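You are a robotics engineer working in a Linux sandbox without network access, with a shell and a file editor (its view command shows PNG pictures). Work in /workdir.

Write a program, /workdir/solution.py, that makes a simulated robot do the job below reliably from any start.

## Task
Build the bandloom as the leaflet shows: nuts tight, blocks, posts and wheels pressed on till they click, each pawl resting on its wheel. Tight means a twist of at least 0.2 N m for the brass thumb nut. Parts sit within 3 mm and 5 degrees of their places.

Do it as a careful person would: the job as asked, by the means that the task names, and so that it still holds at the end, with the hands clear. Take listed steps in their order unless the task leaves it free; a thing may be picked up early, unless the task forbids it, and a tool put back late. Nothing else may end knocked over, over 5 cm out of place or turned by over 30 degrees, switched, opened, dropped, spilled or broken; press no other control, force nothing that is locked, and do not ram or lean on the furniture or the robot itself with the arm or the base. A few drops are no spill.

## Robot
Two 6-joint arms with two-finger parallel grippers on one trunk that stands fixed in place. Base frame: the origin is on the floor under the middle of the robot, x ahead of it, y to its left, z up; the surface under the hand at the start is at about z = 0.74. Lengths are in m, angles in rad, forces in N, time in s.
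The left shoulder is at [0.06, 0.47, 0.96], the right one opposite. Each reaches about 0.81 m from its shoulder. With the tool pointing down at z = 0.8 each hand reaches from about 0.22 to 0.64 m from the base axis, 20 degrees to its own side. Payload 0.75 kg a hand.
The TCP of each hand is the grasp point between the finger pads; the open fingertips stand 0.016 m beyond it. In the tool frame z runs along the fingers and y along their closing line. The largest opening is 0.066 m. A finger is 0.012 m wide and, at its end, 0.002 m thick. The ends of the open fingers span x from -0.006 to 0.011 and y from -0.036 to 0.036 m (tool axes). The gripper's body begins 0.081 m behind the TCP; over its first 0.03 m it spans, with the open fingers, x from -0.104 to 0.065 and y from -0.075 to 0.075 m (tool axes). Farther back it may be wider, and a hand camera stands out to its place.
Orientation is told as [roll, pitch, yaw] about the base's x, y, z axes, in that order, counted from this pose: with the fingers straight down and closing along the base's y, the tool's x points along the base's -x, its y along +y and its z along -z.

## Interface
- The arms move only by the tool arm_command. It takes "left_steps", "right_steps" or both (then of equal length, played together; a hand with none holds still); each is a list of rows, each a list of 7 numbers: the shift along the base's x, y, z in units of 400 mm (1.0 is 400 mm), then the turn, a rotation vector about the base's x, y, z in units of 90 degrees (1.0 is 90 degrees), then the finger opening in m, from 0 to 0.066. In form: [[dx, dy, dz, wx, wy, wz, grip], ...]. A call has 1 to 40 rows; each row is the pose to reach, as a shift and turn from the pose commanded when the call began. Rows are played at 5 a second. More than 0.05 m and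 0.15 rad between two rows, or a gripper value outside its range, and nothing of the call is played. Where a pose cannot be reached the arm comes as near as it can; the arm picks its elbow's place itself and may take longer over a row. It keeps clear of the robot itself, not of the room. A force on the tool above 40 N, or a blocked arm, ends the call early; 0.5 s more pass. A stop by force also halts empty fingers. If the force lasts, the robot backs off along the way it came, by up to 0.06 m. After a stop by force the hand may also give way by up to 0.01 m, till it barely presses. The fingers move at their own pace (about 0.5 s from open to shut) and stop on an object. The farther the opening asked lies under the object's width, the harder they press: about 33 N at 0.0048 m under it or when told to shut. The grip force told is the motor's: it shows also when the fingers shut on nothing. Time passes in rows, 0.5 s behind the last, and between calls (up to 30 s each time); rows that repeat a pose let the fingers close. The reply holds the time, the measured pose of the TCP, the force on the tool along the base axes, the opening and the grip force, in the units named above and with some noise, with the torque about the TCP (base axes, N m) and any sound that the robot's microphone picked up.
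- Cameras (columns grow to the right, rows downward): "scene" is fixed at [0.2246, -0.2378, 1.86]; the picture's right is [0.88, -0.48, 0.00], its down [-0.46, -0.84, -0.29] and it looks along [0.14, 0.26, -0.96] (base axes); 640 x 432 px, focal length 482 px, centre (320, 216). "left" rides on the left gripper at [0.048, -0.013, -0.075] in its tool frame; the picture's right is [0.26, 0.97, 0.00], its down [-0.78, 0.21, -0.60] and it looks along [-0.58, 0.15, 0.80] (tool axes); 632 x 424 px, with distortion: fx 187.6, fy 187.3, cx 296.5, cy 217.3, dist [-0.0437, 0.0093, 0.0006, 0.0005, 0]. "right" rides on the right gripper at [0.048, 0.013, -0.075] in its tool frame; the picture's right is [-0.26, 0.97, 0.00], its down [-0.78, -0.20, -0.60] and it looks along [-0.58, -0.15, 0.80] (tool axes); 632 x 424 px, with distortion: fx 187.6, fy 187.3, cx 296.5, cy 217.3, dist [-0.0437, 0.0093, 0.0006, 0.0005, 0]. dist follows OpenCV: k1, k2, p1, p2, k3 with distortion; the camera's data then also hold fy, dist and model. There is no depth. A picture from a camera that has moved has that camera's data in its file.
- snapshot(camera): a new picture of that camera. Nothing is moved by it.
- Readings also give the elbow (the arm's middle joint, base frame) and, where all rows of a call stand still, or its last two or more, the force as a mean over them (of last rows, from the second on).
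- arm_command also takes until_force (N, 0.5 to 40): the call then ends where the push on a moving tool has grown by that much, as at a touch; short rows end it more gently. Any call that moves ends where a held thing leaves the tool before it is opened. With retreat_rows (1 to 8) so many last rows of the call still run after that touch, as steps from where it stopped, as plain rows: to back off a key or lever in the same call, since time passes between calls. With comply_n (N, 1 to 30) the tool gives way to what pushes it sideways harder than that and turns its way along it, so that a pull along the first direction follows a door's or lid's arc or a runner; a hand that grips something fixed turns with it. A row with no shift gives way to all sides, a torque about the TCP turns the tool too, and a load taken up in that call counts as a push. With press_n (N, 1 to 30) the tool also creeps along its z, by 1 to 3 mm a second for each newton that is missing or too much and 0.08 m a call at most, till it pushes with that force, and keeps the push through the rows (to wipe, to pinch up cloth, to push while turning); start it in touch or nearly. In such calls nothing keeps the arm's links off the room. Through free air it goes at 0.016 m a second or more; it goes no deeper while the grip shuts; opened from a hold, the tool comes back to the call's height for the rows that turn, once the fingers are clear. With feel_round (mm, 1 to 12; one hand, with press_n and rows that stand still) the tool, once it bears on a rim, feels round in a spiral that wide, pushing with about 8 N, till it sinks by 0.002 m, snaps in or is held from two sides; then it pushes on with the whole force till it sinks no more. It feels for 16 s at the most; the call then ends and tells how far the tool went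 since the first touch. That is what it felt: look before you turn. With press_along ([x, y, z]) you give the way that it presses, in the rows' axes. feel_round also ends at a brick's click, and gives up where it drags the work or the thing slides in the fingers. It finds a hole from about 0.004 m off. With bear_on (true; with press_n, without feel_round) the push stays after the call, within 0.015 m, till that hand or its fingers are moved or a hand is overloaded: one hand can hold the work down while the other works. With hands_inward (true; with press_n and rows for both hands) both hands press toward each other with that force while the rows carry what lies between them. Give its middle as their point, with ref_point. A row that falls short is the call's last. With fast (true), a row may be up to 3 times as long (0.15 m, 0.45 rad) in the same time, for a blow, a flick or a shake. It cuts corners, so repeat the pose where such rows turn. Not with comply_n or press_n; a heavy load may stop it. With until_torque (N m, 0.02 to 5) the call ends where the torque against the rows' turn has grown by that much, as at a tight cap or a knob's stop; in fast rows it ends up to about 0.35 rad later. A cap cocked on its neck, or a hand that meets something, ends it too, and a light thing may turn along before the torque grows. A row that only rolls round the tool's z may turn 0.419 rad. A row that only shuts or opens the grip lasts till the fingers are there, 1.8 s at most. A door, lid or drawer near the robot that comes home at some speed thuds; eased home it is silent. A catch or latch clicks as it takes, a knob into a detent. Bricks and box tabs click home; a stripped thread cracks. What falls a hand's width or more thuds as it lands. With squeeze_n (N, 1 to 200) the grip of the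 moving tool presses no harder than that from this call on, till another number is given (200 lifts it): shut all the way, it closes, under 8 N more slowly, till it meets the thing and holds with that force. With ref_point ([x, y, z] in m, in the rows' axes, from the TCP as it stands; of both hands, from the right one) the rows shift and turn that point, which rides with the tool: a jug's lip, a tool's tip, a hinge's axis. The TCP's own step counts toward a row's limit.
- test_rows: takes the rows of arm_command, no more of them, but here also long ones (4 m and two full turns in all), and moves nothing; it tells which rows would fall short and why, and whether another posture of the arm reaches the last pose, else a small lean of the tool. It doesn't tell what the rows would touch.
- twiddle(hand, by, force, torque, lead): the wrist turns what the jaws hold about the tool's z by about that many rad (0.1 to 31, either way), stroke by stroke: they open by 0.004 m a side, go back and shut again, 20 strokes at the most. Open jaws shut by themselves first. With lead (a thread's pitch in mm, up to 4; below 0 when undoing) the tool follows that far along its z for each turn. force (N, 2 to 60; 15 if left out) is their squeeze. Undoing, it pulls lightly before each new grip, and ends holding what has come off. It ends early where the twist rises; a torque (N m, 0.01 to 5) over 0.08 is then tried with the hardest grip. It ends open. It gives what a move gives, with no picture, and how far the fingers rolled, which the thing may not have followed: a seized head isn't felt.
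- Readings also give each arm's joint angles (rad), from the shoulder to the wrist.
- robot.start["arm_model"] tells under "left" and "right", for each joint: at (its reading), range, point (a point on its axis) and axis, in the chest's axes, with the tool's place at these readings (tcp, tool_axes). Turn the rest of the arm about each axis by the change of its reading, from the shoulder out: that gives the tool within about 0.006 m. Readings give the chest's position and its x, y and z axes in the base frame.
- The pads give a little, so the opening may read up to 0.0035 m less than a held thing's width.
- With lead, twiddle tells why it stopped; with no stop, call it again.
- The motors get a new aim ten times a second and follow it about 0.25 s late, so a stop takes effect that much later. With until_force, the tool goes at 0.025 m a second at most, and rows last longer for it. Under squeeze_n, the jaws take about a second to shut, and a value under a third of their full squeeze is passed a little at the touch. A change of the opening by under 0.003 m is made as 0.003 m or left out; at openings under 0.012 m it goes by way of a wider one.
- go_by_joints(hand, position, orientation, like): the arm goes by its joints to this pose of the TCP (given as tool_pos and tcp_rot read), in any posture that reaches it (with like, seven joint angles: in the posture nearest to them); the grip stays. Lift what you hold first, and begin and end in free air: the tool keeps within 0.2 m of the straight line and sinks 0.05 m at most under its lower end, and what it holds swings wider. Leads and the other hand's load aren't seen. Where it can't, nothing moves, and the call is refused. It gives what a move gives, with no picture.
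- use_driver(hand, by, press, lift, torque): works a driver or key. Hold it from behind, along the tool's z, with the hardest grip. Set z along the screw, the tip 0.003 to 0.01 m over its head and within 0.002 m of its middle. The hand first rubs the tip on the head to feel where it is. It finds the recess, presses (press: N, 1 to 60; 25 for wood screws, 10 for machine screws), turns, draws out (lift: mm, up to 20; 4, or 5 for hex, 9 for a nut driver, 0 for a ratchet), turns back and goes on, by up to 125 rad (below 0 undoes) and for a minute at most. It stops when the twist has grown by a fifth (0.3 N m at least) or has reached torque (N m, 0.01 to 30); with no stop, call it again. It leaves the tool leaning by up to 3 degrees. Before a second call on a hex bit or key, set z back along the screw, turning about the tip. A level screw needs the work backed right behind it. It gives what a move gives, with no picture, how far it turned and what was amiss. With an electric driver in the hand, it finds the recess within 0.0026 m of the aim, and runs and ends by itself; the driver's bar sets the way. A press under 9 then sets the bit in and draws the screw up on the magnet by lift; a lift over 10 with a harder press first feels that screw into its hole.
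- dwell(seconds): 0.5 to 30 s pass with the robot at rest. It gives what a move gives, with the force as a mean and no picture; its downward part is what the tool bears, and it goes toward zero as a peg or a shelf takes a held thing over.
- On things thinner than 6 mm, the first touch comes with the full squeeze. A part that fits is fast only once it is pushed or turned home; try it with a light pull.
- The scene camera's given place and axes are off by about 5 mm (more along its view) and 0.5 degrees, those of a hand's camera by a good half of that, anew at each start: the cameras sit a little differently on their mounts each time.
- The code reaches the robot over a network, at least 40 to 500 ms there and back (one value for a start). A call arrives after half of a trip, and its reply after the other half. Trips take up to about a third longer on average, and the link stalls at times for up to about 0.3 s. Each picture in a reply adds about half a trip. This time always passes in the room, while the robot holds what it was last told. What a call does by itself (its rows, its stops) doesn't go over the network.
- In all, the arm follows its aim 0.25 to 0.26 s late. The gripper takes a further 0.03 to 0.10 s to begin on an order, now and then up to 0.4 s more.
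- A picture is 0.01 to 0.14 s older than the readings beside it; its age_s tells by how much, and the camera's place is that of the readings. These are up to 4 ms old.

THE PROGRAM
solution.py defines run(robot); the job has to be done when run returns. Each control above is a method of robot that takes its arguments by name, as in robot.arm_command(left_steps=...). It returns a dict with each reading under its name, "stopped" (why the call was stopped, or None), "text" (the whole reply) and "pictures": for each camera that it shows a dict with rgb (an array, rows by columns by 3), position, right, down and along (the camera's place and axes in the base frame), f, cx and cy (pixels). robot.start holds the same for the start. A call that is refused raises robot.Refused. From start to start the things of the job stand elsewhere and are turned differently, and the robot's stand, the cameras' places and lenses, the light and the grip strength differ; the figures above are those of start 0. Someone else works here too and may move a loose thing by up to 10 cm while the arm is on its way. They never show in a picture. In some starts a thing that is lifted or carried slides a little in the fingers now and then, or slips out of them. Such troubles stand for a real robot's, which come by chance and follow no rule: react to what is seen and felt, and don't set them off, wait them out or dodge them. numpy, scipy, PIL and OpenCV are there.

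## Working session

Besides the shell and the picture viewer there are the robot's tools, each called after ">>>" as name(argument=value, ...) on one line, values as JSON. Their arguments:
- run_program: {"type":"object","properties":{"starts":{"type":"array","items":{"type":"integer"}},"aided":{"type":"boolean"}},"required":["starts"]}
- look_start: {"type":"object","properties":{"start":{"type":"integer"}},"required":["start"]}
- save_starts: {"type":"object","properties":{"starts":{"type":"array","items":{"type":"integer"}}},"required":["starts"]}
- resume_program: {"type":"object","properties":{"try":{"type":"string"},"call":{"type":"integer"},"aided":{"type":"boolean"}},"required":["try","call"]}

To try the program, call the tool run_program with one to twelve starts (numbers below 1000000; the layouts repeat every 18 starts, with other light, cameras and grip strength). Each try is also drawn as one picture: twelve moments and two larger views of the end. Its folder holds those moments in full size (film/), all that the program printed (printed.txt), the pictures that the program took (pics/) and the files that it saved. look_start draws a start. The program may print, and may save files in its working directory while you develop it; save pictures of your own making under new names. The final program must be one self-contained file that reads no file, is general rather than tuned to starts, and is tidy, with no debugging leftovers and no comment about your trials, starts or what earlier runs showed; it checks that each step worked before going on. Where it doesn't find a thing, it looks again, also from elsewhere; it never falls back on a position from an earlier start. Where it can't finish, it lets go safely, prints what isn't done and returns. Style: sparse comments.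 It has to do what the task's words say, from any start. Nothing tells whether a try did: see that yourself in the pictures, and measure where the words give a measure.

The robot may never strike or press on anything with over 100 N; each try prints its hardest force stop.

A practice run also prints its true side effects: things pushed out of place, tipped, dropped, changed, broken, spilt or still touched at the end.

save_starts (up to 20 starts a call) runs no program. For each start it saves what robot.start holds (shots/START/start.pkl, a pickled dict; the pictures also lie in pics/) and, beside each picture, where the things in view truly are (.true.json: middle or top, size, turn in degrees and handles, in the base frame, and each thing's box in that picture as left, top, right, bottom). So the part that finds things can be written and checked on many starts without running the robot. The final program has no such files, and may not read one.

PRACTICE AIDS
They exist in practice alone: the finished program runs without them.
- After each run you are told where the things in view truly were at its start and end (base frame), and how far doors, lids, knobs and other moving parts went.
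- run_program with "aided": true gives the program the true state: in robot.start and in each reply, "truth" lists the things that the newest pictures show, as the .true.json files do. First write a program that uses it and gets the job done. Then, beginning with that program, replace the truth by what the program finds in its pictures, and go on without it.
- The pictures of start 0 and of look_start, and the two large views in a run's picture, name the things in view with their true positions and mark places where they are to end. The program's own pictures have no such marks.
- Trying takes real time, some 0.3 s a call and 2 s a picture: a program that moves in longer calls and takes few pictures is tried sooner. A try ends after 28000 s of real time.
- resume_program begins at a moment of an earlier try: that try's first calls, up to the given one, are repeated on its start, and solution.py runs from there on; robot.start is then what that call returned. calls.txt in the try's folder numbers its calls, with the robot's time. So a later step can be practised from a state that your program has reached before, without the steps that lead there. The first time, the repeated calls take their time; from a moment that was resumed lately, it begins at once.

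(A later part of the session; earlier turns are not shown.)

```bash
cd /workdir; cat src/j_hands.py; cat src/g_room.py
```

```text
# ---------------------------------------------------------------- taking, passing and putting down

def dragged(T, point, ways, girth, steps=6):
    """The poses of a thing with that radius of gyration, while one of its points is dragged straight along each of the ways."""
    T, path = np.broadcast_to(T, (len(ways), 4, 4)), []
    for _ in range(steps):
        r = T[:, :3, :3] @ point * (1, 1, 0)
        spin = np.cross(r, ways / steps) / (girth ** 2 + (r * r).sum(1, keepdims=True))
        T = nudged(T, np.c_[ways / steps - np.cross(spin, r), spin])
        path.append(T)


class Hands(Eyes):
    def __init__(self, robot):
        super().__init__(robot)
        self.goals = goals()

    def far(self, P):
        """How far the points lie from the nearer shoulder."""
        return np.min([np.linalg.norm(P[..., :2] - arm.shoulder[:2], axis=-1) for arm in self.arms], 0)

    def stand_off(self, arm, T, gap):
        """Takes the hand to behind the pose T, well behind if there is room."""
        self.park(self.other(arm))
        room = self.room(arm=arm)
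        far = [U for U in T @ pose(p=np.outer((0.085, 0.07, 0.055), -EZ)) if slack(arm.joints(U)) > 0.03 and room.clearance(hand_solids(U, gap)) > 0.005]
        self.travel(arm, far[0] if far else T @ shift(z=-BACK), gap)

    def reach(self, arm, thing, G):
        """From just behind it, goes to the pose G in the thing's frame."""
        for back, speed in ((0.012, 0.01), (0, 0.005)):
            T = thing.T @ G @ shift(z=-back)
            self.line(arm, T, speed)
            if norm((arm.tool() - T)[:3, 3]) > 0.008 and norm(arm.force) > 10:
                arm.stopped, thing.lost = 'something is in its way', thing in self.loose()
                self.check(arm)
        self.settle(arm, thing.T @ G, 0.001)

    def close(self, arm, thing, G, width):
        tip = pose(p=TIP)
        miss = diff(inv(thing.T @ G @ tip) @ arm.tool() @ tip, np.eye(4))
        axis = max((sign * axis for _, axis, _ in thing.kind.pinches for sign in (1, -1)), key=lambda axis: axis @ G[:3, 1])
        G = G @ tip if thing.kind.round else pose(swing(G[:3, 1], axis) @ G[:3, :3], apply(G, TIP))
        if norm(miss[:3]) < 0.006:
            arm.set_grip(0)
        log('say', '  close', arm.side, thing.kind.name, 'miss', mm(miss), 'gap', mm([arm.gap, width]), arm.squeeze)  #dbg
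        if not -0.003 - 0.08 * width * thing.kind.round < arm.gap - width < 0.003:
            self.back_off(arm, width)
            thing.lost = not thing.in_hand
            raise Mishap(f'the fingers missed the {thing.kind.name}')
        arm.held, arm.hold, arm.width = thing, tip @ inv(G @ nudged(np.eye(4), miss * (1, 0, 1, 0, 1, 0))), arm.gap
        arm.load, thing.in_hand = thing.kind.mass, True
        self.still = [t for t in self.still if t is not thing]

    def back_off(self, arm, width):
        arm.set_grip(width + 2 * SPARE)
        self.line(arm, arm.tool() @ shift(z=-BACK))

    def let_go(self, arm):
        arm.held.in_hand = self.other(arm).held is arm.held
        arm.held, arm.load = None, 0.0
        self.back_off(arm, arm.width)

    def way_out(self, thing):
        """The shift that lifts the thing, or draws it out of a place on the loom."""
        for goal in self.goals:
            off = apply(inv(self.base.T), thing.T[:3, 3]) - goal.T[:3, 3]
            if goal.kind is thing.kind and norm(np.cross(off, goal.way)) < 0.006 and abs(off @ goal.way) < goal.depth:
                return -self.base.T[:3, :3] @ goal.way * (goal.depth + 0.01 + 0.022 * (goal.kind is BOBBIN))
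        return 0.03 * EZ

    def pick(self, arm, thing, T, gap, width):
        out, G = self.way_out(thing), inv(thing.T) @ T
        self.trying = G
        self.stand_off(arm, T, gap)
        for near in range(2):
            if near:
                self.line(arm, thing.T @ G @ shift(z=-BACK), 0.02)
            before = thing.T
            self.look(arm, thing)
            log('say', '  seen', mm(diff(thing.T, before)), 'fit %.2f' % thing.fit)  #dbg
            if thing.fit < max(0.44 + 0.06 * (thing.shape.radius > 0.06) - 0.05 * self.failures, 0.25):
                thing.T, thing.lost, self.trying = before, True, None
                self.duds.append(thing.centre)
                raise Mishap(f'the {thing.kind.name} is not where it was')
        self.reach(arm, thing, G)
        self.close(arm, thing, G, width)
        self.line(arm, moved(arm.tool(), out), 0.006)
        self.look(arm)

    def hand_over(self, giver, T, G, width):
        """Holds the part out at T for the other hand, which takes it at G in the part's frame."""
        taker, thing, self.trying = self.other(giver), giver.held, G
        self.travel(giver, T @ inv(giver.hold))
        self.look_in_hand(giver, [giver.snapshot()])
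        self.travel(taker, thing.T @ G @ shift(z=-BACK), width + 2 * SPARE)
        self.look_across(taker, thing)
        self.reach(taker, thing, G)
        self.close(taker, thing, G, width)
        self.let_go(giver)
        self.check(taker)
        self.park(giver)
        self.look_in_hand(taker, [taker.snapshot()])

    def look_across(self, arm, thing):
        """Corrects where the hand is by the part that the other hand holds."""
        view, scenery = arm.snapshot(), self.scenery()
        before = view.T
        adjust([(view, thing)], [[view], [thing]], spread((0.0015, 0.006), (0.0003, 0.015)), (5, 4, 3, 2.5, 2, 1.5, 1.2, 1), scenery)
        arm.bias = view.T @ inv(before) @ arm.bias
        log('look', self, [view], [thing])  #dbg
        log('say', '  across fit %.2f' % rate(thing, [view], scenery))  #dbg

    def source(self, planner, thing):
        """The station for taking the thing; a light one may be taken askew, and at need a small one by its upper edge."""
        kind, at_need = thing.kind, bool(self.failures or self.far(thing.centre) > 0.6)
        rolls = (0,) if kind.round or kind.mass > 0.03 else (0, -0.15, 0.15, -0.3, 0.3)
        yaws = (0, -0.25, 0.25, -0.5, 0.5) if at_need and kind in (BLOCK, POST) else (0,)
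        rises = (0, 0.003) if at_need and kind.shape.radius < 0.06 else (0,)
        return Station(planner, thing.T @ kind.same, self.room(thing), self.way_out(thing), skews=grid(rolls, yaws, rises))

    def fetch(self, things, destination, limit=12):
        """Brings one of the things into a hand that can take it to a station. Returns the arm and the part's pose there."""
        kind = things[0].kind
        for _ in range(6):
            planner = Planner(self.arms, kind, self.room(), self.shunned)
            end, cost, links = destination(planner), 12 if self.held else limit, []
            holder = next((arm for arm in self.arms if arm.held), None)
            for thing in [None] if holder else things:
                start = thing and self.source(planner, thing)
                option = planner.chain(start, end, cost)
                if option[1]:
                    (cost, links), chosen = option, (thing, start)
            log('say', 'plan', kind.name, '%.1f' % cost, ['LR'[a] + '%.0f' % (planner.widths[g] / MM) for a, g in links])  #dbg
            if not links:
                raise Stuck(f'no way to move the {kind.name}')
            (a, g), (thing, start) = links[0], chosen
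            if not holder:
                self.pick(self.arms[a], thing, *start.best(a, g)[1:], planner.widths[g])
            elif len(links) > 1:
                self.hand_over(holder, *planner.meetings[a, g, links[1][1]], planner.widths[links[1][1]])
            else:
                return holder, end.best(a, g)[0]
            log('checkpoint', self, 'holding ' + kind.name)  #dbg
        raise Mishap(f'the {kind.name} does not come to lie right in the hand')

    def put_aside(self, thing, taken=()):
        """Lays the thing on a free spot nearby; `taken` are solids to keep away from as well."""
        kind, mat, room = thing.kind, self.things[0], Room([t for t in self.things if t is not thing], taken)
        up = kind.ups[0] if self.failures < 4 else thing.T[2, :3]
        poses = kind.resting(up, np.arange(12) * PI / 6, np.zeros((12, 2)), 0.0)
        spots = apply(mat.T, grid(np.arange(-0.15, 0.12, 0.015), np.arange(-0.52, 0.65, 0.015), [0])) * (1, 1, 0)
        P = spots[:, None, None] + apply(poses, kind.shape.skin(kind.shape.radius / 2.5))
        free = KDTree(np.concatenate(room.patches)[::3, :2]).query(P[..., :2], distance_upper_bound=0.05)[0].min(2)
        P = (P[:, :, None] + ROUND[::6, None, :3, 0] * 0.015).reshape(len(spots), 12, -1, 3)
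        P[..., 2] = level_at(self.things, P)
        across, along, level = np.moveaxis(apply(inv(mat.T), P), -1, 0)
        mottled = tones(sample(self.scene.rgb, self.scene.project(P))).std(2) @ (2, 2, 1) * (level[..., 0] < -0.002)
        cost = (np.linalg.norm(spots - thing.centre, axis=1) + 3 * (self.far(spots) - 0.5).clip(0))[:, None] + mottled
        cost += 10 * (0.045 - free).clip(0) + 100 * (0.015 - free).clip(0) + 9 * (np.ptp(level, axis=2) > 0.002)
        cost += 9 * ((across < -0.19) | (along < -0.55) | (along > 0.68)).any(2)
        i = np.argmin(np.sort(cost)[:, :6].mean(1))
        log('say', 'aside', spots[i], mm(free[i].clip(0, 1), 0), cost[i].round(2))  #dbg
        poses = poses[cost[i] < cost[i].min() + 0.2][:1 if kind.round and abs(up[2]) > 0.99 else 12]
        poses = (moved(poses, spots[i] + level_at(self.things, spots[i]) * EZ)[:, None] @ kind.same).reshape(-1, 4, 4)
        try:
            arm, T = self.fetch([thing], lambda planner: Station(planner, poses, self.room(thing), 0.02 * EZ), min(5 + self.failures, 12))
        except Stuck:
            if thing.in_hand:
                raise
            return self.shove(thing)
        self.travel(arm, moved(T, 0.025 * EZ) @ inv(arm.hold))
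        self.look(arm)
        self.line(arm, T @ inv(arm.hold), 0.005, push=-3 * EZ)
        self.let_go(arm)
        thing.T = rested(kind, thing.T, self.things)
        self.look(arm, thing)
        thing.lost = thing.fit < 0.4

    def shove(self, thing):
        """Pushes a thing that cannot be taken as it lies to where it can, with shut fingertips."""
        def trouble(T):
            """What a grasp would cost there, or else somewhat nearer."""
            inward = min((arm.shoulder - T[:3, 3] for arm in self.arms), key=norm) * (1, 1, 0)
            steps = np.arange(5) * 0.025
            station = Station(planner, (moved(T, np.outer(steps, unit(inward)))[:, None] @ kind.same).reshape(-1, 4, 4), rest, 0.03 * EZ)
            return min((station.cost.min((0, 2)).reshape(5, -1).min(1) + 30 * steps).min(), 4) + 20 * max(self.far(apply(T, kind.centre)) - 0.55, 0)

        def safe(T):
            """Whether it comes no nearer to the table's edge than is well."""
            before, after = (apply(inv(self.things[0].T) @ U, kind.centre) for U in (thing.T, T))
            return (after > np.minimum(before - 0.003, (-0.15, -0.5, -1))).all() and after[1] < max(before[1], 0.63)

        kind, P, room, rest = thing.kind, apply(thing.T, thing.shape.skin(0.004)), self.room(), self.room(thing)
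        planner, centre, options = Planner(self.arms, kind, room, []), pose(p=thing.centre), []
        arm, now = min(self.arms, key=lambda arm: norm(arm.shoulder - thing.centre)), trouble(thing.T)
        for _ in range(2000):
            way, length = expm(self.rng.uniform(0, 2 * PI) * EZ)[0], self.rng.uniform(0.015, 0.06)
            across = (P - self.rng.choice(P)) @ np.cross(EZ, way)
            lane = P[abs(across) < 0.005]
            touch = lane[np.argmin(lane @ way)]
            tips = touch + np.outer(np.linspace(-self.rng.uniform(0.012, 0.035), length, 6), way)
            tips[:, 2] = level_at(self.things, tips[:, None] + ROUND[::6, :3, 0] * 0.008).max() + 0.005
            stances = expm(self.rng.uniform(-0.9, 0.9, (60, 1, 3)) * (1, 1, 0)) @ expm(self.rng.uniform(-PI, PI, (60, 1, 1)) * EZ) @ DOWN
            tools = pose(p=tips) @ pose(stances) @ pose(p=-TIP)
            tools = tools[slack(arm.joints(np.array([tools, tools @ shift(z=-BACK)])[:, :, ::5])).min((0, 2)) > 0.05]
            if len(tools) and len(options) < 200 and tips[0, 2] < lane[:, 2].max() - 0.002:
                tools = tools[np.argmin(tools[:, 0, 2, 2] + 0.2 * self.rng.random(len(tools)))]
                path = dragged(centre, touch - thing.centre, length * way[None], 0.6 * kind.shape.radius)[:, 0] @ inv(centre) @ thing.T
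                gap = min([room.clearance(hand_solids(tools[0], 0), 0.004)] + [rest.clearance(hand_solids(T, 0), 0.004) for T in tools[1:]])
                free = [rest.clearance([(kind.shape, T)], ground=False) for T in (thing.T, *path[1::2])]
                ground = level_at(self.things, apply(path[-1] @ inv(thing.T), P))
                if gap > 0.001 and min(free) > min(free[0], 0) - 0.001 and ground.mean() < level_at(self.things, P).mean() + 0.001 and safe(path[-1]):
                    end = rested(kind, path[-1], self.things)
                    glancing = max(((P - touch) @ way)[abs(across - side) < 0.003].min(initial=0.02) for side in (-0.008, 0.008))
                    left = (trouble(end) + trouble(rested(kind, path[3], self.things))) / 2
                    cost = left + tightness(gap) + 30 * glancing - 50 * free[-1] + 3 * length
                    options += [(cost, inv(thing.T) @ tools[0], tips[-1] - tips[0], end)] * int(left < now + 0.1)
        if not options:
            raise Mishap(f'the {kind.name} cannot be got at')
        cost, G, way, end = min(options, key=lambda option: option[0])
        log('say', 'shove', kind.name, len(options), '%.2f' % cost, mm(way, 0), 'tilt %.2f' % angle((thing.T @ G)[:3, 2], -EZ), mm(diff(end, thing.T), 0))  #dbg
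        self.park(self.other(arm))
        self.travel(arm, thing.T @ G @ shift(z=-BACK), 0.0)
        self.look(arm)
        self.reach(arm, thing, G)
        thing.T, thing.lost, self.shunned = end, True, []
        self.line(arm, moved(arm.tool(), way), 0.005)
        self.line(arm, moved(arm.tool(), -0.005 * unit(way)) @ shift(z=-BACK))


# ---------------------------------------------------------------- room to move

TURRET = [(115, 830), (115, 875), (85, 875), (85, 1020)]
TRUNK = Shape().block((0.0, 175), (-600, 600), (TABLE / MM, 830)).lathe(TURRET, at_mm(60, 470)).lathe(TURRET, at_mm(60, -470)).done()
RIM = SHEET.shape.P[abs(SHEET.shape.P[:, 2] + 0.0015) < 0.0001]


@functools.cache
def tiles(shape):
    """The shape's surface points sorted into small patches: where each begins, its middle and its radius."""
    P = np.float32(RIM if shape is SHEET.shape else shape.skin(0.003 if shape.radius < 0.17 else 0.006 if shape.radius < 0.21 else 0.02))
    which = np.unique(np.floor(P / max(0.03, shape.radius / 5)), axis=0, return_inverse=True)[1].ravel()
    P, first = P[np.argsort(which)], np.cumsum(np.r_[0, np.bincount(which)])
    lo, hi = np.minimum.reduceat(P, first[:-1]), np.maximum.reduceat(P, first[:-1])
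    return P, first, (lo + hi) / 2, np.linalg.norm(hi - lo, axis=1) / 2


class Room:
    """The table, the things on it and any other solids, as obstacles; nothing is to go below the floor."""

    def __init__(self, things, solids=(), floor=TABLE):
        self.things, self.floor, self.patches = things, floor, []
        solids = [t.solid for t in things] + list(solids) + [(TRUNK, np.eye(4))]
        for shape, T in solids:
            P, first = apply(np.float32(T), tiles(shape)[0]), tiles(shape)[1].tolist()
            self.patches += [P[i:j] for i, j in zip(first, first[1:])]
        self.middles = np.concatenate([apply(T, tiles(shape)[2]) for shape, T in solids])
        self.radii = np.concatenate([tiles(shape)[3] for shape, _ in solids])

    def clearance(self, solids, cap=0.02, ground=True):
        """The least distance of the (shape, pose) pairs from the obstacles, if it is under the cap."""
        for shape, T in solids:
            P = apply(T, shape.corners)
            if ground and P[:, 2].min() < self.floor + 0.03 + cap:
                cap = min(cap, (P[:, 2] - level_at(self.things, P).clip(self.floor)).min())
            M = (self.middles - T[:3, 3]) @ T[:3, :3]
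            near = np.flatnonzero(np.maximum(shape.lo - M, M - shape.hi).max(1) < self.radii + cap)
            near = near[shape.distance(M[near]) < self.radii[near] + cap] if len(near) > 4 else near
            if len(near) and cap > 0:
                cap = min(cap, float(shape.distance((np.concatenate([self.patches[i] for i in near]) - T[:3, 3]) @ T[:3, :3]).min()))
        return cap


def lowest(solids):
    return min(apply(T, shape.corners)[:, 2].min() for shape, T in solids)


def raised(arm, q, height):
    """Joint angles near q with the hand and what it holds at least so high."""
    T = arm.tool(q)
    rise = max(0.0, height - lowest(arm.solids(q)))
    inward = unit((arm.shoulder - T[:3, 3]) * (1, 1, 0))
    options = arm.joints(moved(T, rise * EZ + np.arange(12)[:, None] * 0.01 * inward))
    options = options[(slack(options) > 0) & (abs(options - q).max(1) < 1.2)]
    return options[0] if len(options) else q - 2.2 * rise * np.eye(6)[1]


def route(arm, goal, room):
    """Joint waypoints to the goal that keep clear of the room and carry nothing beyond the table's edge, or None."""
    def length(a, b):
        return abs(b - a) @ (0.6, 0.6, 0.5, 0.15, 0.25, 0.15)

    def clear(a, b):
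        for s in np.random.default_rng(0).permutation(np.linspace(0, 1, int(length(a, b) / 0.02) + 2)):
            q = a + s * (b - a)
            solids, here = arm.solids(q), arm.tool(q)[:3, 3]
            need = min([margin] + [c + 0.25 * norm(here - p) for c, p in ends])
            if room.clearance(solids[:-1], need) < need or (arm.held and here[0] < edge):
                return False
        return True

    def shortened(path):
        if len(path) < 3:
            return path
        i = next((i for i in range(len(path) - 1, 1, -1) if clear(path[0], path[i])), 1)
        return path[:1] + shortened(path[i:])

    def way_out(q):
        """Where it is tight, the hand first draws straight back."""
        path, gaps = [q], [room.clearance(arm.solids(q)[:-1])]
        for back in arm.joints(arm.tool(q) @ pose(p=np.outer((0.02, 0.04, 0.06), -EZ))):
            gap = room.clearance(arm.solids(back)[:-1])
            if gaps[-1] > 0.007 + 0.002 * len(path) or gap < 0.7 * gaps[0] or slack(back) < 0 or length(back, path[-1]) > 0.15:
                break
            path, gaps = path + [back], gaps + [gap]
        ends.extend((min(gap, 0.7 * gap) - 0.001, arm.tool(q)[:3, 3]) for q, gap in zip(path, gaps))
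        return path

    if slack(goal) < 0 or room.clearance(arm.solids(goal)[:-1]) < 0:
        return None
    ends = []
    first, last = way_out(arm.q), way_out(goal)
    edge = min([room.things[0].T[0, 3] - 0.19] + [p[0] - 0.04 for _, p in ends])
    for margin, height in itertools.product((0.015, 0.01), (0, 0.8, 0.84, 0.88, 0.92)):
        a, b = (raised(arm, q, height) for q in (first[-1], last[-1]))
        path = [first[-1], a] + [raised(arm, a + (b - a) * s, height) for s in (0.33, 0.67) if height] + [b, last[-1]]
        if all(map(clear, path, path[1:])):
            return shortened(first + path[1:-1] + last[::-1])[1:]
    rng, trees = np.random.default_rng(1), [[path[:i + 1] for i in range(len(path))] for path in (first, last)]
    for attempt in range(1200):
        own, far = trees[attempt % 2], trees[1 - attempt % 2]
        path = own[int(len(own) * rng.random() ** 0.5)]
        T = arm.tool(path[-1])
        step = rng.normal(0, (0.03, 0.03, 0.02, 0.1, 0.1, 0.1)) + np.r_[rng.exponential(0.025) * EZ - rng.exponential(0.025) * T[:3, 2], 0, 0, 0]
        q = arm.joints(nudged(T, step * rng.random())) if rng.random() < 0.6 else path[-1] + (far[0][0] - path[-1]) * rng.exponential(0.25, 6)
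        if slack(q) > 0 and length(q, path[-1]) < 0.6 and clear(path[-1], q):
            own.append(path + [q])
            link = min(far, key=lambda other: length(other[-1], q))
            if clear(q, link[-1]):
                return shortened((own[-1] + link[::-1])[::1 - 2 * (attempt % 2)])[1:]
    return None
```

```bash
cd /workdir; cat src/i_eyes.py
```

```text
# ---------------------------------------------------------------- moving about and looking

LEANS = [(0, 0, 0)] + [(t * np.cos(a), t * np.sin(a), 0) for t in (0.3, 0.6, 0.85) for a in np.arange(8) * PI / 4]
STANCES = (expm(LEANS)[:, None] @ ROUND[::2, :3, :3] @ DOWN).reshape(-1, 3, 3)
RESTING, HELD = (0.001, 0.001, 0.0004, 0.02, 0.02, 0.04), (0.0015, 0.0003, 0.0012, 0.02, 0.05, 0.02)
NEAR, FAR = np.array([0.24, -0.56]), np.array([0.77, 0.84])


class Mishap(Exception):
    """Something did not go as meant."""


class Stuck(Mishap):
    """No grasp will do."""


class Blocked(Mishap):
    """No route will do."""


class Eyes:
    """The arms with their cameras, and what is known of the table. The mat is the first of the things."""

    def __init__(self, robot):
        self.robot, self.heard = robot, []
        self.arms = [Arm(robot, side, self.heard) for side in ('left', 'right')]
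        self.things, self.loom, self.still, self.duds, self.scene = [], [], [], [], None
        self.rng, self.failures, self.trying, self.shunned = np.random.default_rng(0), 0, None, []

    @property
    def base(self):
        return self.loom[0]

    @property
    def held(self):
        return [arm.held for arm in self.arms if arm.held][:1]

    def other(self, arm):
        return self.arms[arm.sign > 0]

    def loose(self, kind=None):
        return [t for t in self.things if t.kind in ([kind] if kind else KINDS) and t not in self.loom and not t.in_hand]

    def room(self, *without, arm=None, floor=TABLE):
        return Room([t for t in self.things if t not in without and not t.in_hand], self.other(arm).solids() if arm else (), floor)

    def scenery(self):
        return self.things + [Thing(LIMBS[shape], T) for arm in self.arms for shape, T in [(RAIL, arm.tool())] + hand_solids(arm.tool(), arm.gap)[1:]]

    def check(self, arm):
        """After a move: notes where the held part is, and whether it is still there."""
        thing = arm.held
        if thing:
            thing.T = arm.tool() @ arm.hold
            if arm.gap < 0.6 * arm.width or 'left the tool' in str(arm.stopped):
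                thing.T = rested(thing.kind, thing.T, self.things)
                arm.held, arm.load, arm.stopped, thing.in_hand, thing.lost = None, 0.0, 'empty', False, True
                raise Mishap(f'the {thing.kind.name} slipped out')
        if arm.stopped:
            raise Mishap(f'the {arm.side} arm stopped: {arm.stopped}')

    def travel(self, arm, T, grip=None, floor=TABLE, first=False):
        """Takes the tool to T; unless this arm has to go first, the other one makes way if need be."""
        arm.bias, arm.unsure, arm.watching, arm.gap = np.eye(4), True, False, arm.gap if grip is None else grip
        path = route(arm, arm.joints(T), self.room(arm=arm, floor=floor))
        if path is None and not first:
            self.park(self.other(arm), first=True)
            return self.travel(arm, T, grip, floor, True)
        if path is None:
            raise Blocked(f'no way for the {arm.side} arm')
        arm.glide(path, grip=grip)
        self.check(arm)
        if norm((arm.tool() - T)[:3, 3]) > 0.009 and norm(arm.force) < 12:
            log('say', 'ADRIFT', arm.side, mm(diff(arm.tool(), T)))  #dbg
            arm.aim, arm.adrift = arm.q + arm.lead(arm.q, 0), 1.0
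            self.line(arm, T)

    def line(self, arm, T, speed=0.01, **how):
        arm.glide(list(arm.joints(between(arm.tool(), T, np.array([0.5, 1])))), speed, **how)
        self.check(arm)

    def settle(self, arm, T, tolerance=0.0008, tries=3):
        arm.settle(arm.joints(T), tolerance, tries)
        self.check(arm)

    def park(self, arm, floor=TABLE, first=False):
        T = pose(expm(-1.1 * arm.sign * EZ) @ DOWN, (0.18, 0.23 * arm.sign, 1.0))
        if not arm.held and norm(arm.tool()[:3, 3] - T[:3, 3]) > 0.03:
            self.travel(arm, T, None, floor, first)
        if not arm.held and arm.adrift:
            arm.go_by_joints(arm.joints(T))

    def overview(self):
        """A picture from the scene camera."""
        view = View(self.robot.snapshot(camera='scene')['pictures']['scene'])
        view.T = self.scene.T if self.scene else view.T
        view.cover([solid for arm in self.arms for solid in arm.solids()])
        return view

    def tour(self, arm, spots, count, height, seen=None, variety=0.3, face=EZ):
        """Pictures of the spots from so many places, with the hand above the height; `seen` adds up how well each was shown."""
        seen, views = np.zeros(len(spots)) if seen is None else seen, []
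        hand = np.concatenate([apply(T, shape.corners) for shape, T in hand_solids(np.eye(4), WIDEST)])
        R, own = STANCES[self.rng.integers(len(STANCES), size=4000)], spots[np.argsort(-arm.sign * spots[:, 1])[:len(spots) * 3 // 5 + 1]]
        xy = own[self.rng.integers(len(own), size=len(R)), :2] + self.rng.normal(0.06 * face[:2], 0.04, (len(R), 2))
        T = pose(R, np.c_[xy, height + 0.02 - (R[:, 2] @ hand.T).min(1) + self.rng.exponential(0.03, len(R)) * (height < 0.82)])
        T = T[(slack(arm.joints(T)) > 0.08) & (T[:, 0, 3] > 0.24)][:1200]
        shown, rays = arm.shows(T, spots)
        far = np.linalg.norm(rays, axis=2)
        worth = shown * (0.02 - rays @ face).clip(0) / far * (0.2 / far.clip(0.12)) ** 2 * min(1, len(spots) / 100 + 0.2)
        room, q, novelty = self.room(arm=arm), arm.joints(T), np.full(len(T), 1.5)
        self.park(self.other(arm))
        while len(views) < count and novelty.any():
            i = np.argmax((1 - np.exp(-worth)) @ np.exp(-seen) * novelty ** variety + 1e-9 * novelty)
            novelty[i] = 0
            if room.clearance(hand_solids(T[i], WIDEST), 0.025) >= 0.025:
                self.travel(arm, T[i], WIDEST, height)
                views.append(arm.snapshot())
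                seen += worth[i] * views[-1].open_to(spots, [t.solid for t in self.loom])
                novelty = np.minimum(novelty, np.linalg.norm((q - q[i]) * (1, 1, 1, 1, 1.3, 0.5), axis=1))
        self.park(arm, height)
        return views

    def survey(self):
        """Finds the mat and the base, calibrates the arms by them, and finds the parts."""
        for arm in self.arms:
            arm.go_by_joints(arm.joints(pose(expm(-1.1 * arm.sign * EZ) @ DOWN, (0.18, 0.23 * arm.sign, 1.0))))
        scene = self.scene = self.overview()
        mat, plate, leaflet = find_layout([scene])
        self.things = [mat, leaflet]
        spots = apply(mat.T, grid(np.arange(-0.17, 0.18, 0.04), np.arange(-0.43, 0.46, 0.04), [0.005]))
        seen, views = np.zeros(len(spots)), []
        for arm in self.arms:
            own = self.tour(arm, spots, 6, 0.86, seen, 1)
            fit_mount(arm, own)
            align_roughly(arm, [arm.locate(v) for v in own], scene, mat, plate)
            views += own
        mat, plate, _ = find_layout([scene] + [v.arm.locate(v) for v in views])
        for sigmas in ((9, 8, 7, 6, 5, 4), (4, 3, 3, 2, 2, 1.5)):
            calibrate(self.arms, [v.arm.locate(v) for v in views], scene, [mat, plate], [plate], sigmas)
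        log('say', 'survey fits %.2f %.2f' % (rate(mat, views, [plate]), rate(plate, views, [])))  #dbg
        if min(rate(mat, views, [plate]), rate(plate, views, [])) < 0.47:
            raise Mishap('the pictures do not agree on the mat and the base')
        self.loom = [max((Thing(BASE, T) for T in plate.T @ HALF_TURN), key=lambda base: rate(base, views, []))]
        self.things = [mat, leaflet, self.base] + [Thing(kind, mat.T @ T) for kind, T in FITTINGS]
        spots = apply(mat.T, grid(np.arange(-0.21, 0.24, 0.04), np.arange(-0.53, 0.66, 0.04), [0.005]))
        spots = spots[level_at(self.things, spots) < MAT + 0.005]
        seen = np.zeros(len(spots))
        views += self.tour(self.arms[1], spots[spots[:, 1] < mat.T[1, 3] + 0.1], 8, 0.835)
        views += self.tour(self.arms[0], spots[spots[:, 1] > mat.T[1, 3] - 0.1], 5, 0.86)
        for sigmas in ((3, 2, 2, 1.5, 1.2, 1), (3, 2.5, 2, 1.5, 1.5, 1.2)):
            calibrate(self.arms, views, scene, [mat, self.base] + [t for t in self.loose() if t.fit > 0.52], self.things, sigmas)
            for thing, (_, T) in zip(self.things[3:], FITTINGS):
                thing.T = mat.T @ T
            self.things = [t for t in self.things if t.merit > 0.05]
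            for thing in self.loose():
                refine(thing, best_views(views + [scene], thing, self.things, 6)[0], self.things)
            find(KINDS[1:], views + [scene], self.things, NEAR, FAR)
        for thing in self.loose():
            thing.lost = thing.merit < 0.04
        if self.lacking():
            self.search(self.lacking())
        self.still = self.loose()
        log('survey', self, views)  #dbg

    def find_loom(self, view, reach):
        """Seeks the loom within the reach of where it was, and moves it if it fits clearly better elsewhere."""
        def fitted(motion):
            loom = [Thing(t.kind, motion @ t.T) for t in self.loom]
            count, fit = adjust([(view, t) for t in loom[:3]], [loom], spread(FLAT), (4, 3, 2, 2, 1.5, 1.2), others + loom)[2].T
            return count @ fit / (count.sum() + 20), loom

        centre, others = pose(p=self.base.T[:3, 3]), [t for t in self.scenery() if t not in self.loom]
        step = 0.012 if hasattr(view, 'arm') else reach
        motions = (pose(p=box_of(reach, step))[:, None] @ centre @ turn(EZ, np.arange(-7, 8) * reach) @ inv(centre)).reshape(-1, 4, 4)
        shifts = box_of(step / 2, 0.003)
        i, j = best_of(sum(edge_scores(view, t.shape, motions @ t.T, shifts, 3, 80) for t in self.loom[:3]))
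        (kept, near), (fit, far) = fitted(np.eye(4)), fitted(moved(motions[i], shifts[j]))
        loom = far if fit > kept + 0.05 else near
        log('say', '  loom fit %.2f %.2f' % (kept, fit), mm(diff(loom[0].T, self.base.T)))  #dbg
        if hasattr(view, 'arm') or abs(loom[0].T - self.base.T)[:2].max(0) @ (0.15, 0, 0, 1) > 0.004:
            for thing, found in zip(self.loom, loom):
                thing.T = found.T

    def marks(self, views, free=()):
        return [t for t in self.things if t.kind in (SHEET, BASE) or t in free or t.kind in KINDS and not t.in_hand and not t.lost
                and min(norm(t.centre - v.T[:3, 3]) for v in views) < 0.12 + t.shape.radius]

    def align(self, views, *free):
        """Fits the views, the loom and the free things to one another. Returns how well the loom fits."""
        marks = self.marks(views, free)
        prior = spread(*[(0.0015, 0.006)] * len(views), (0.001, 0.001, 0.0002, 0.001, 0.001, 0.005), *[RESTING] * len(free))
        fits = adjust([(v, t) for t in marks for v in views], [[v] for v in views] + [self.loom] + [[t] for t in free], prior,
                      (3, 2.5, 2, 1.5, 1.2, 1), self.scenery())[2].reshape(len(marks), len(views), 2)
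        for thing, (count, fit) in zip(marks, np.swapaxes(fits, 1, 2)):
            thing.fit = count @ fit / (count.sum() + 8)
        log('look', self, views, marks)  #dbg
        count, fit = fits[[t in self.loom[:3] for t in marks]].reshape(-1, 2).T
        log('say', '  loom %d %.2f' % (count.sum(), count @ fit / (count.sum() + 1)))  #dbg
        return (count @ fit + 30) / (count.sum() + 30)

    def watch(self, arm, tools):
        """Takes the idle hand to where it sees the held part from another side, and is clear of the working arm at these poses."""
        idle, shape, n = self.other(arm), arm.held.shape, 15000
        room = Room([t for t in self.things if not t.in_hand], [solid for U in tools for solid in arm.solids(arm.joints(U))])
        P = apply(tools[1] @ arm.hold, self.rng.choice(shape.skin(shape.radius / 5), 40))
        R = expm(self.rng.normal(0, (0.7, 0.7, 0), (n, 3))) @ expm(self.rng.uniform(-PI, PI, (n, 1)) * EZ) @ DOWN
        spots = apply(idle.eye(), unit(self.rng.uniform((-0.8, -0.7, 1), (0.8, 0.7, 1), (n, 3))) * self.rng.uniform(0.11, 0.3, (n, 1)))
        T = pose(R, P.mean(0) - (R @ spots[..., None])[..., 0])
        T = T[(slack(idle.joints(T)) > 0.1) & (T[:, 2, 2] < -0.2) & (T[:, 0, 3] > 0.22)]
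        outline = apply(T, np.r_[PALM_POINTS, grid([0], (-0.04, 0.04), (-0.03, 0.016))])
        gaps = KDTree(room.middles).query(outline, distance_upper_bound=0.05)[0]
        T = T[np.minimum(gaps, outline[..., 2] - MAT).min(1) > 0.036]
        shown, rays = idle.shows(T, P)
        worth = shown * np.sum(np.cross(unit(rays), unit(P - (tools[1] @ arm.eye())[:3, 3])) ** 2, -1) / np.sum(rays ** 2, -1).clip(0.02)
        screens = [t.solid for t in self.loom if overlap(t, arm.held) > -0.15] + arm.solids(arm.joints(tools[1]))[1:-1]
        best = 2.0, None
        for i in np.argsort(-worth.mean(1))[:150]:
            if worth[i].mean() > best[0]:
                hidden = np.any([screen.hides(apply(inv(U), P), apply(inv(U), P[0] - rays[i, 0]), -0.001) for screen, U in screens], 0)
                merit = np.mean(worth[i] * ~hidden)
                if merit > best[0] and room.clearance(hand_solids(T[i], WIDEST) + idle.solids(idle.joints(T[i]))[-2:-1], 0.025) >= 0.025:
                    best = merit, T[i]
        log('say', '  watch', len(T), '%.1f' % best[0], best[1] is not None and (mm(apply(best[1], idle.eye()[:3, 3]) - P.mean(0), 0), 'lean %.2f' % angle(best[1][:3, 2], -EZ)))  #dbg
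        if best[1] is not None:
            with contextlib.suppress(Blocked):
                self.travel(idle, best[1], WIDEST, first=True)
                view = self.picture(idle)
                before = view.T
                idle.watching = orient(view, self.loom, self.scenery()) > 0.42
                idle.bias = view.T @ inv(before)

    def picture(self, arm):
        """A picture from the hand's camera, with what the other arm hides marked in it."""
        view = arm.snapshot()
        view.cover([solid for solid in self.other(arm).solids() if solid[0] in (PALM, FOREARM)])
        return view

    def look(self, arm, *free):
        """Takes pictures, and corrects by them where the hand is, the free things, and the part in the hand."""
        views = [self.picture(a) for a in (arm, self.other(arm)) if a is arm or a.watching]
        before = [t.T for t in views + list(free)]
        if arm.unsure:
            orient(views[0], self.marks(views[:1], free), self.scenery())
            arm.unsure = False
        if self.align(views, *free) < 0.42:
            for t, T in zip(views + list(free), before):
                t.T = T
            self.find_loom(views[0], 0.024)
            self.align(views, *free)
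        for view, T in zip(views, before):
            view.arm.bias = view.T @ inv(T) @ view.arm.bias
        for thing in free:
            sharpen(thing, views, self.scenery(), spread(RESTING))
        if arm.held:
            self.look_in_hand(arm, views)
        return views

    def look_in_hand(self, arm, views):
        """Fits the held part to the views; if they do not bear it out, tries how it may have slid in the fingers."""
        def possible(found):
            return found.shape.distance(apply(inv(found.T) @ tool, [TIP - 0.005 * EZ]))[0] < 0.005 and max(overlap(found, t) for t in self.loom) < 0.004

        thing, tool, scenery, sigmas = arm.held, arm.tool(), self.scenery(), (6, 5, 4, 3, 2, 1.5, 1.2, 1)
        R, T = tool[:3, :3], tool @ arm.hold
        motion = np.block([[R, np.cross(R.T, apply(T, thing.kind.centre) - apply(tool, TIP)).T], [0 * R, R]])
        if thing.kind is HEDDLE:
            # The hand's own camera looks along the heddle and cannot tell where it is held.
            motion[:3] -= 0.8 * np.outer(T[:3, 0], T[:3, 0]) @ motion[:3]
            T = lengthwise(fitted(thing, T, views, scenery, motion @ spread(HELD) @ motion.T), views, [t for t in scenery if t is not thing]) if views[1:] else T
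        prior = motion @ spread(HELD) @ motion.T
        found = fitted(thing, T, views, scenery, prior, sigmas)
        if found.fit < 0.57:
            turns = grid((0, -0.2, 0.2) if thing.kind.round or thing.kind is PAWL else (0,), np.arange(-0.64, 0.65, 0.08), [0])
            poses = tool @ pose(expm(turns), TIP) @ pose(p=-TIP) @ arm.hold
            shifts = grid(np.arange(-5, 6), [0], np.arange(-5, 6)) * 0.0025 @ R.T
            scores = sum(edge_scores(view, thing.shape, poses, shifts, 3, 80) for view in views)
            slid = [fitted(thing, moved(poses[i], shifts[np.argmax(scores[i])]), views, scenery, prior, sigmas) for i in np.argsort(-scores.max(1))[:5]]
            found = fittest([found] + [t for t in slid if t.fit > found.fit + 0.12 / len(views) and possible(t)])
        thing.T, thing.fit = thing.kind.nearest(found.T, T), found.fit
        sharpen(thing, views, scenery, prior)
        log('hold', self, views, diff(inv(tool) @ thing.T, arm.hold), thing.fit)  #dbg
        arm.hold = inv(tool) @ thing.T

    def lacking(self):
        return [kind for kind in KINDS if sum(t.kind is kind for t in self.things) < kind.count]

    def gather(self, lo, hi, count, height, level=MAT + 0.02, marks=None, face=EZ):
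        """About so many pictures of the level between two corners, from the way it faces, each arm taking those on its side."""
        spots, views = grid(*[np.linspace(a, b, int((b - a) / 0.04) + 2) for a, b in zip(lo, hi)], [level]), []
        for arm in self.arms:
            side = (spots[:, 1] - 0.03) * arm.sign
            own = spots[side > -0.08 if hi[1] - lo[1] > 0.15 else np.full(len(side), side.mean() > 0)]
            views += self.tour(arm, own, int(np.ceil(count * len(own) / len(spots))), height, face=face) if len(own) else []
        for view in views:
            orient(view, marks or self.marks([view]), self.things)
        return views

    def search(self, kinds):
        """Looks over the whole table for the lacking parts of these kinds; a doubtful find has to bear a closer look."""
        views = self.gather(NEAR, FAR, 12, MAT + 0.1) + [self.overview()]
        for _ in range(3):
            known = len(self.things)
            find(kinds, views, self.things, NEAR - 0.05, FAR + 0.05, 0.3, self.duds)
            log('say', 'search', [(t.kind.name, t.centre, round(t.merit, 2)) for t in self.things[known:]])  #dbg
            refuted = [t.centre for t in self.things[known:] if t.merit < 0.04 and not self.refind(t, 1)]
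            self.duds = self.duds + refuted * 2 if refuted or self.things[known:] else []
            if not refuted:
                return

    def refind(self, thing, stages=2):
        """Seeks a lost thing where it was, then farther round; till then it stays an obstacle. Tells whether it was found."""
        kind, views, options, others = thing.kind, [], [], [t for t in self.things if t is not thing]
        for reach, count, doubt, level in ((0.02, 4, 0, thing.centre[2]), (0.11, 5, 0.1, MAT + 0.02))[:stages]:
            lo, hi = (np.clip(thing.centre[:2] + sign * (reach + kind.shape.radius / 2), NEAR, FAR) for sign in (-1, 1))
            views += self.gather(lo, hi, count, level + 0.055 + kind.shape.radius / 4, level)
            more, marks = others[:], [t for t in self.marks(views) if t is not thing]
            find([kind], views + [self.overview()], more, lo - 0.05, hi + 0.05, doubt, self.duds)
            options = more[len(others):] + seek_near(thing, views, others, marks, max(0.47 - 0.007 * self.failures, 0.4))
            log('say', 'refind', kind.name, reach, [(t.centre, round(t.fit, 2), round(t.merit, 2)) for t in options])  #dbg
            if options:
                break
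        self.things = others + [fittest(options)] if options else others
        return bool(options)

    def follow_mat(self):
        """If the mat has slid, moves it with all that rests on it."""
        mat = self.things[0]
        found = fitted(mat, mat.T, [self.scene], self.things, spread(FLAT), (6, 4, 3, 2, 1.5, 1.2))
        if found.fit > 0.55 and not alike(SHEET, found.T, mat.T, 0.0018):
            log('say', '  mat slid', mm(diff(found.T, mat.T)))  #dbg
            motion = found.T @ inv(mat.T)
            for thing in [t for t in self.things if not t.in_hand and level_at([mat], t.centre) > TABLE]:
                thing.T = motion @ thing.T

    def take_stock(self):
        """With both hands out of the way, sees what has moved since the last time, and finds whatever is lost."""
        def tones_at(view, P):
            return tones(sample(cv2.blur(view.rgb, (2, 2)), view.project(P))) / (0.14, 0.1, 0.35)

        for arm in sorted(self.arms, key=lambda arm: not arm.watching):
            self.park(arm)
        old, self.scene, before = self.scene, self.overview(), {t: t.T for t in self.still}
        self.follow_mat()
        self.find_loom(self.scene, 0.04)
        for thing in [t for t in self.loose() if t in before]:
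            P, Q = (apply(T, thing.shape.skin(0.004)) for T in (thing.T, before[thing]))
            shown = self.scene.open_to(P, in_front(old, thing, self.things)) & old.open_to(Q)
            if shown.any() and np.mean(abs(tones_at(self.scene, P[shown]) - tones_at(old, Q[shown])).max(1) > 1) > 0.45:
                thing.lost = True
        for thing in [t for t in self.loose() if t.lost and not self.held]:
            log('say', 'lost', thing.kind.name, thing.centre)  #dbg
            if not self.refind(thing):
                self.search([thing.kind])
        self.still = self.loose()
```

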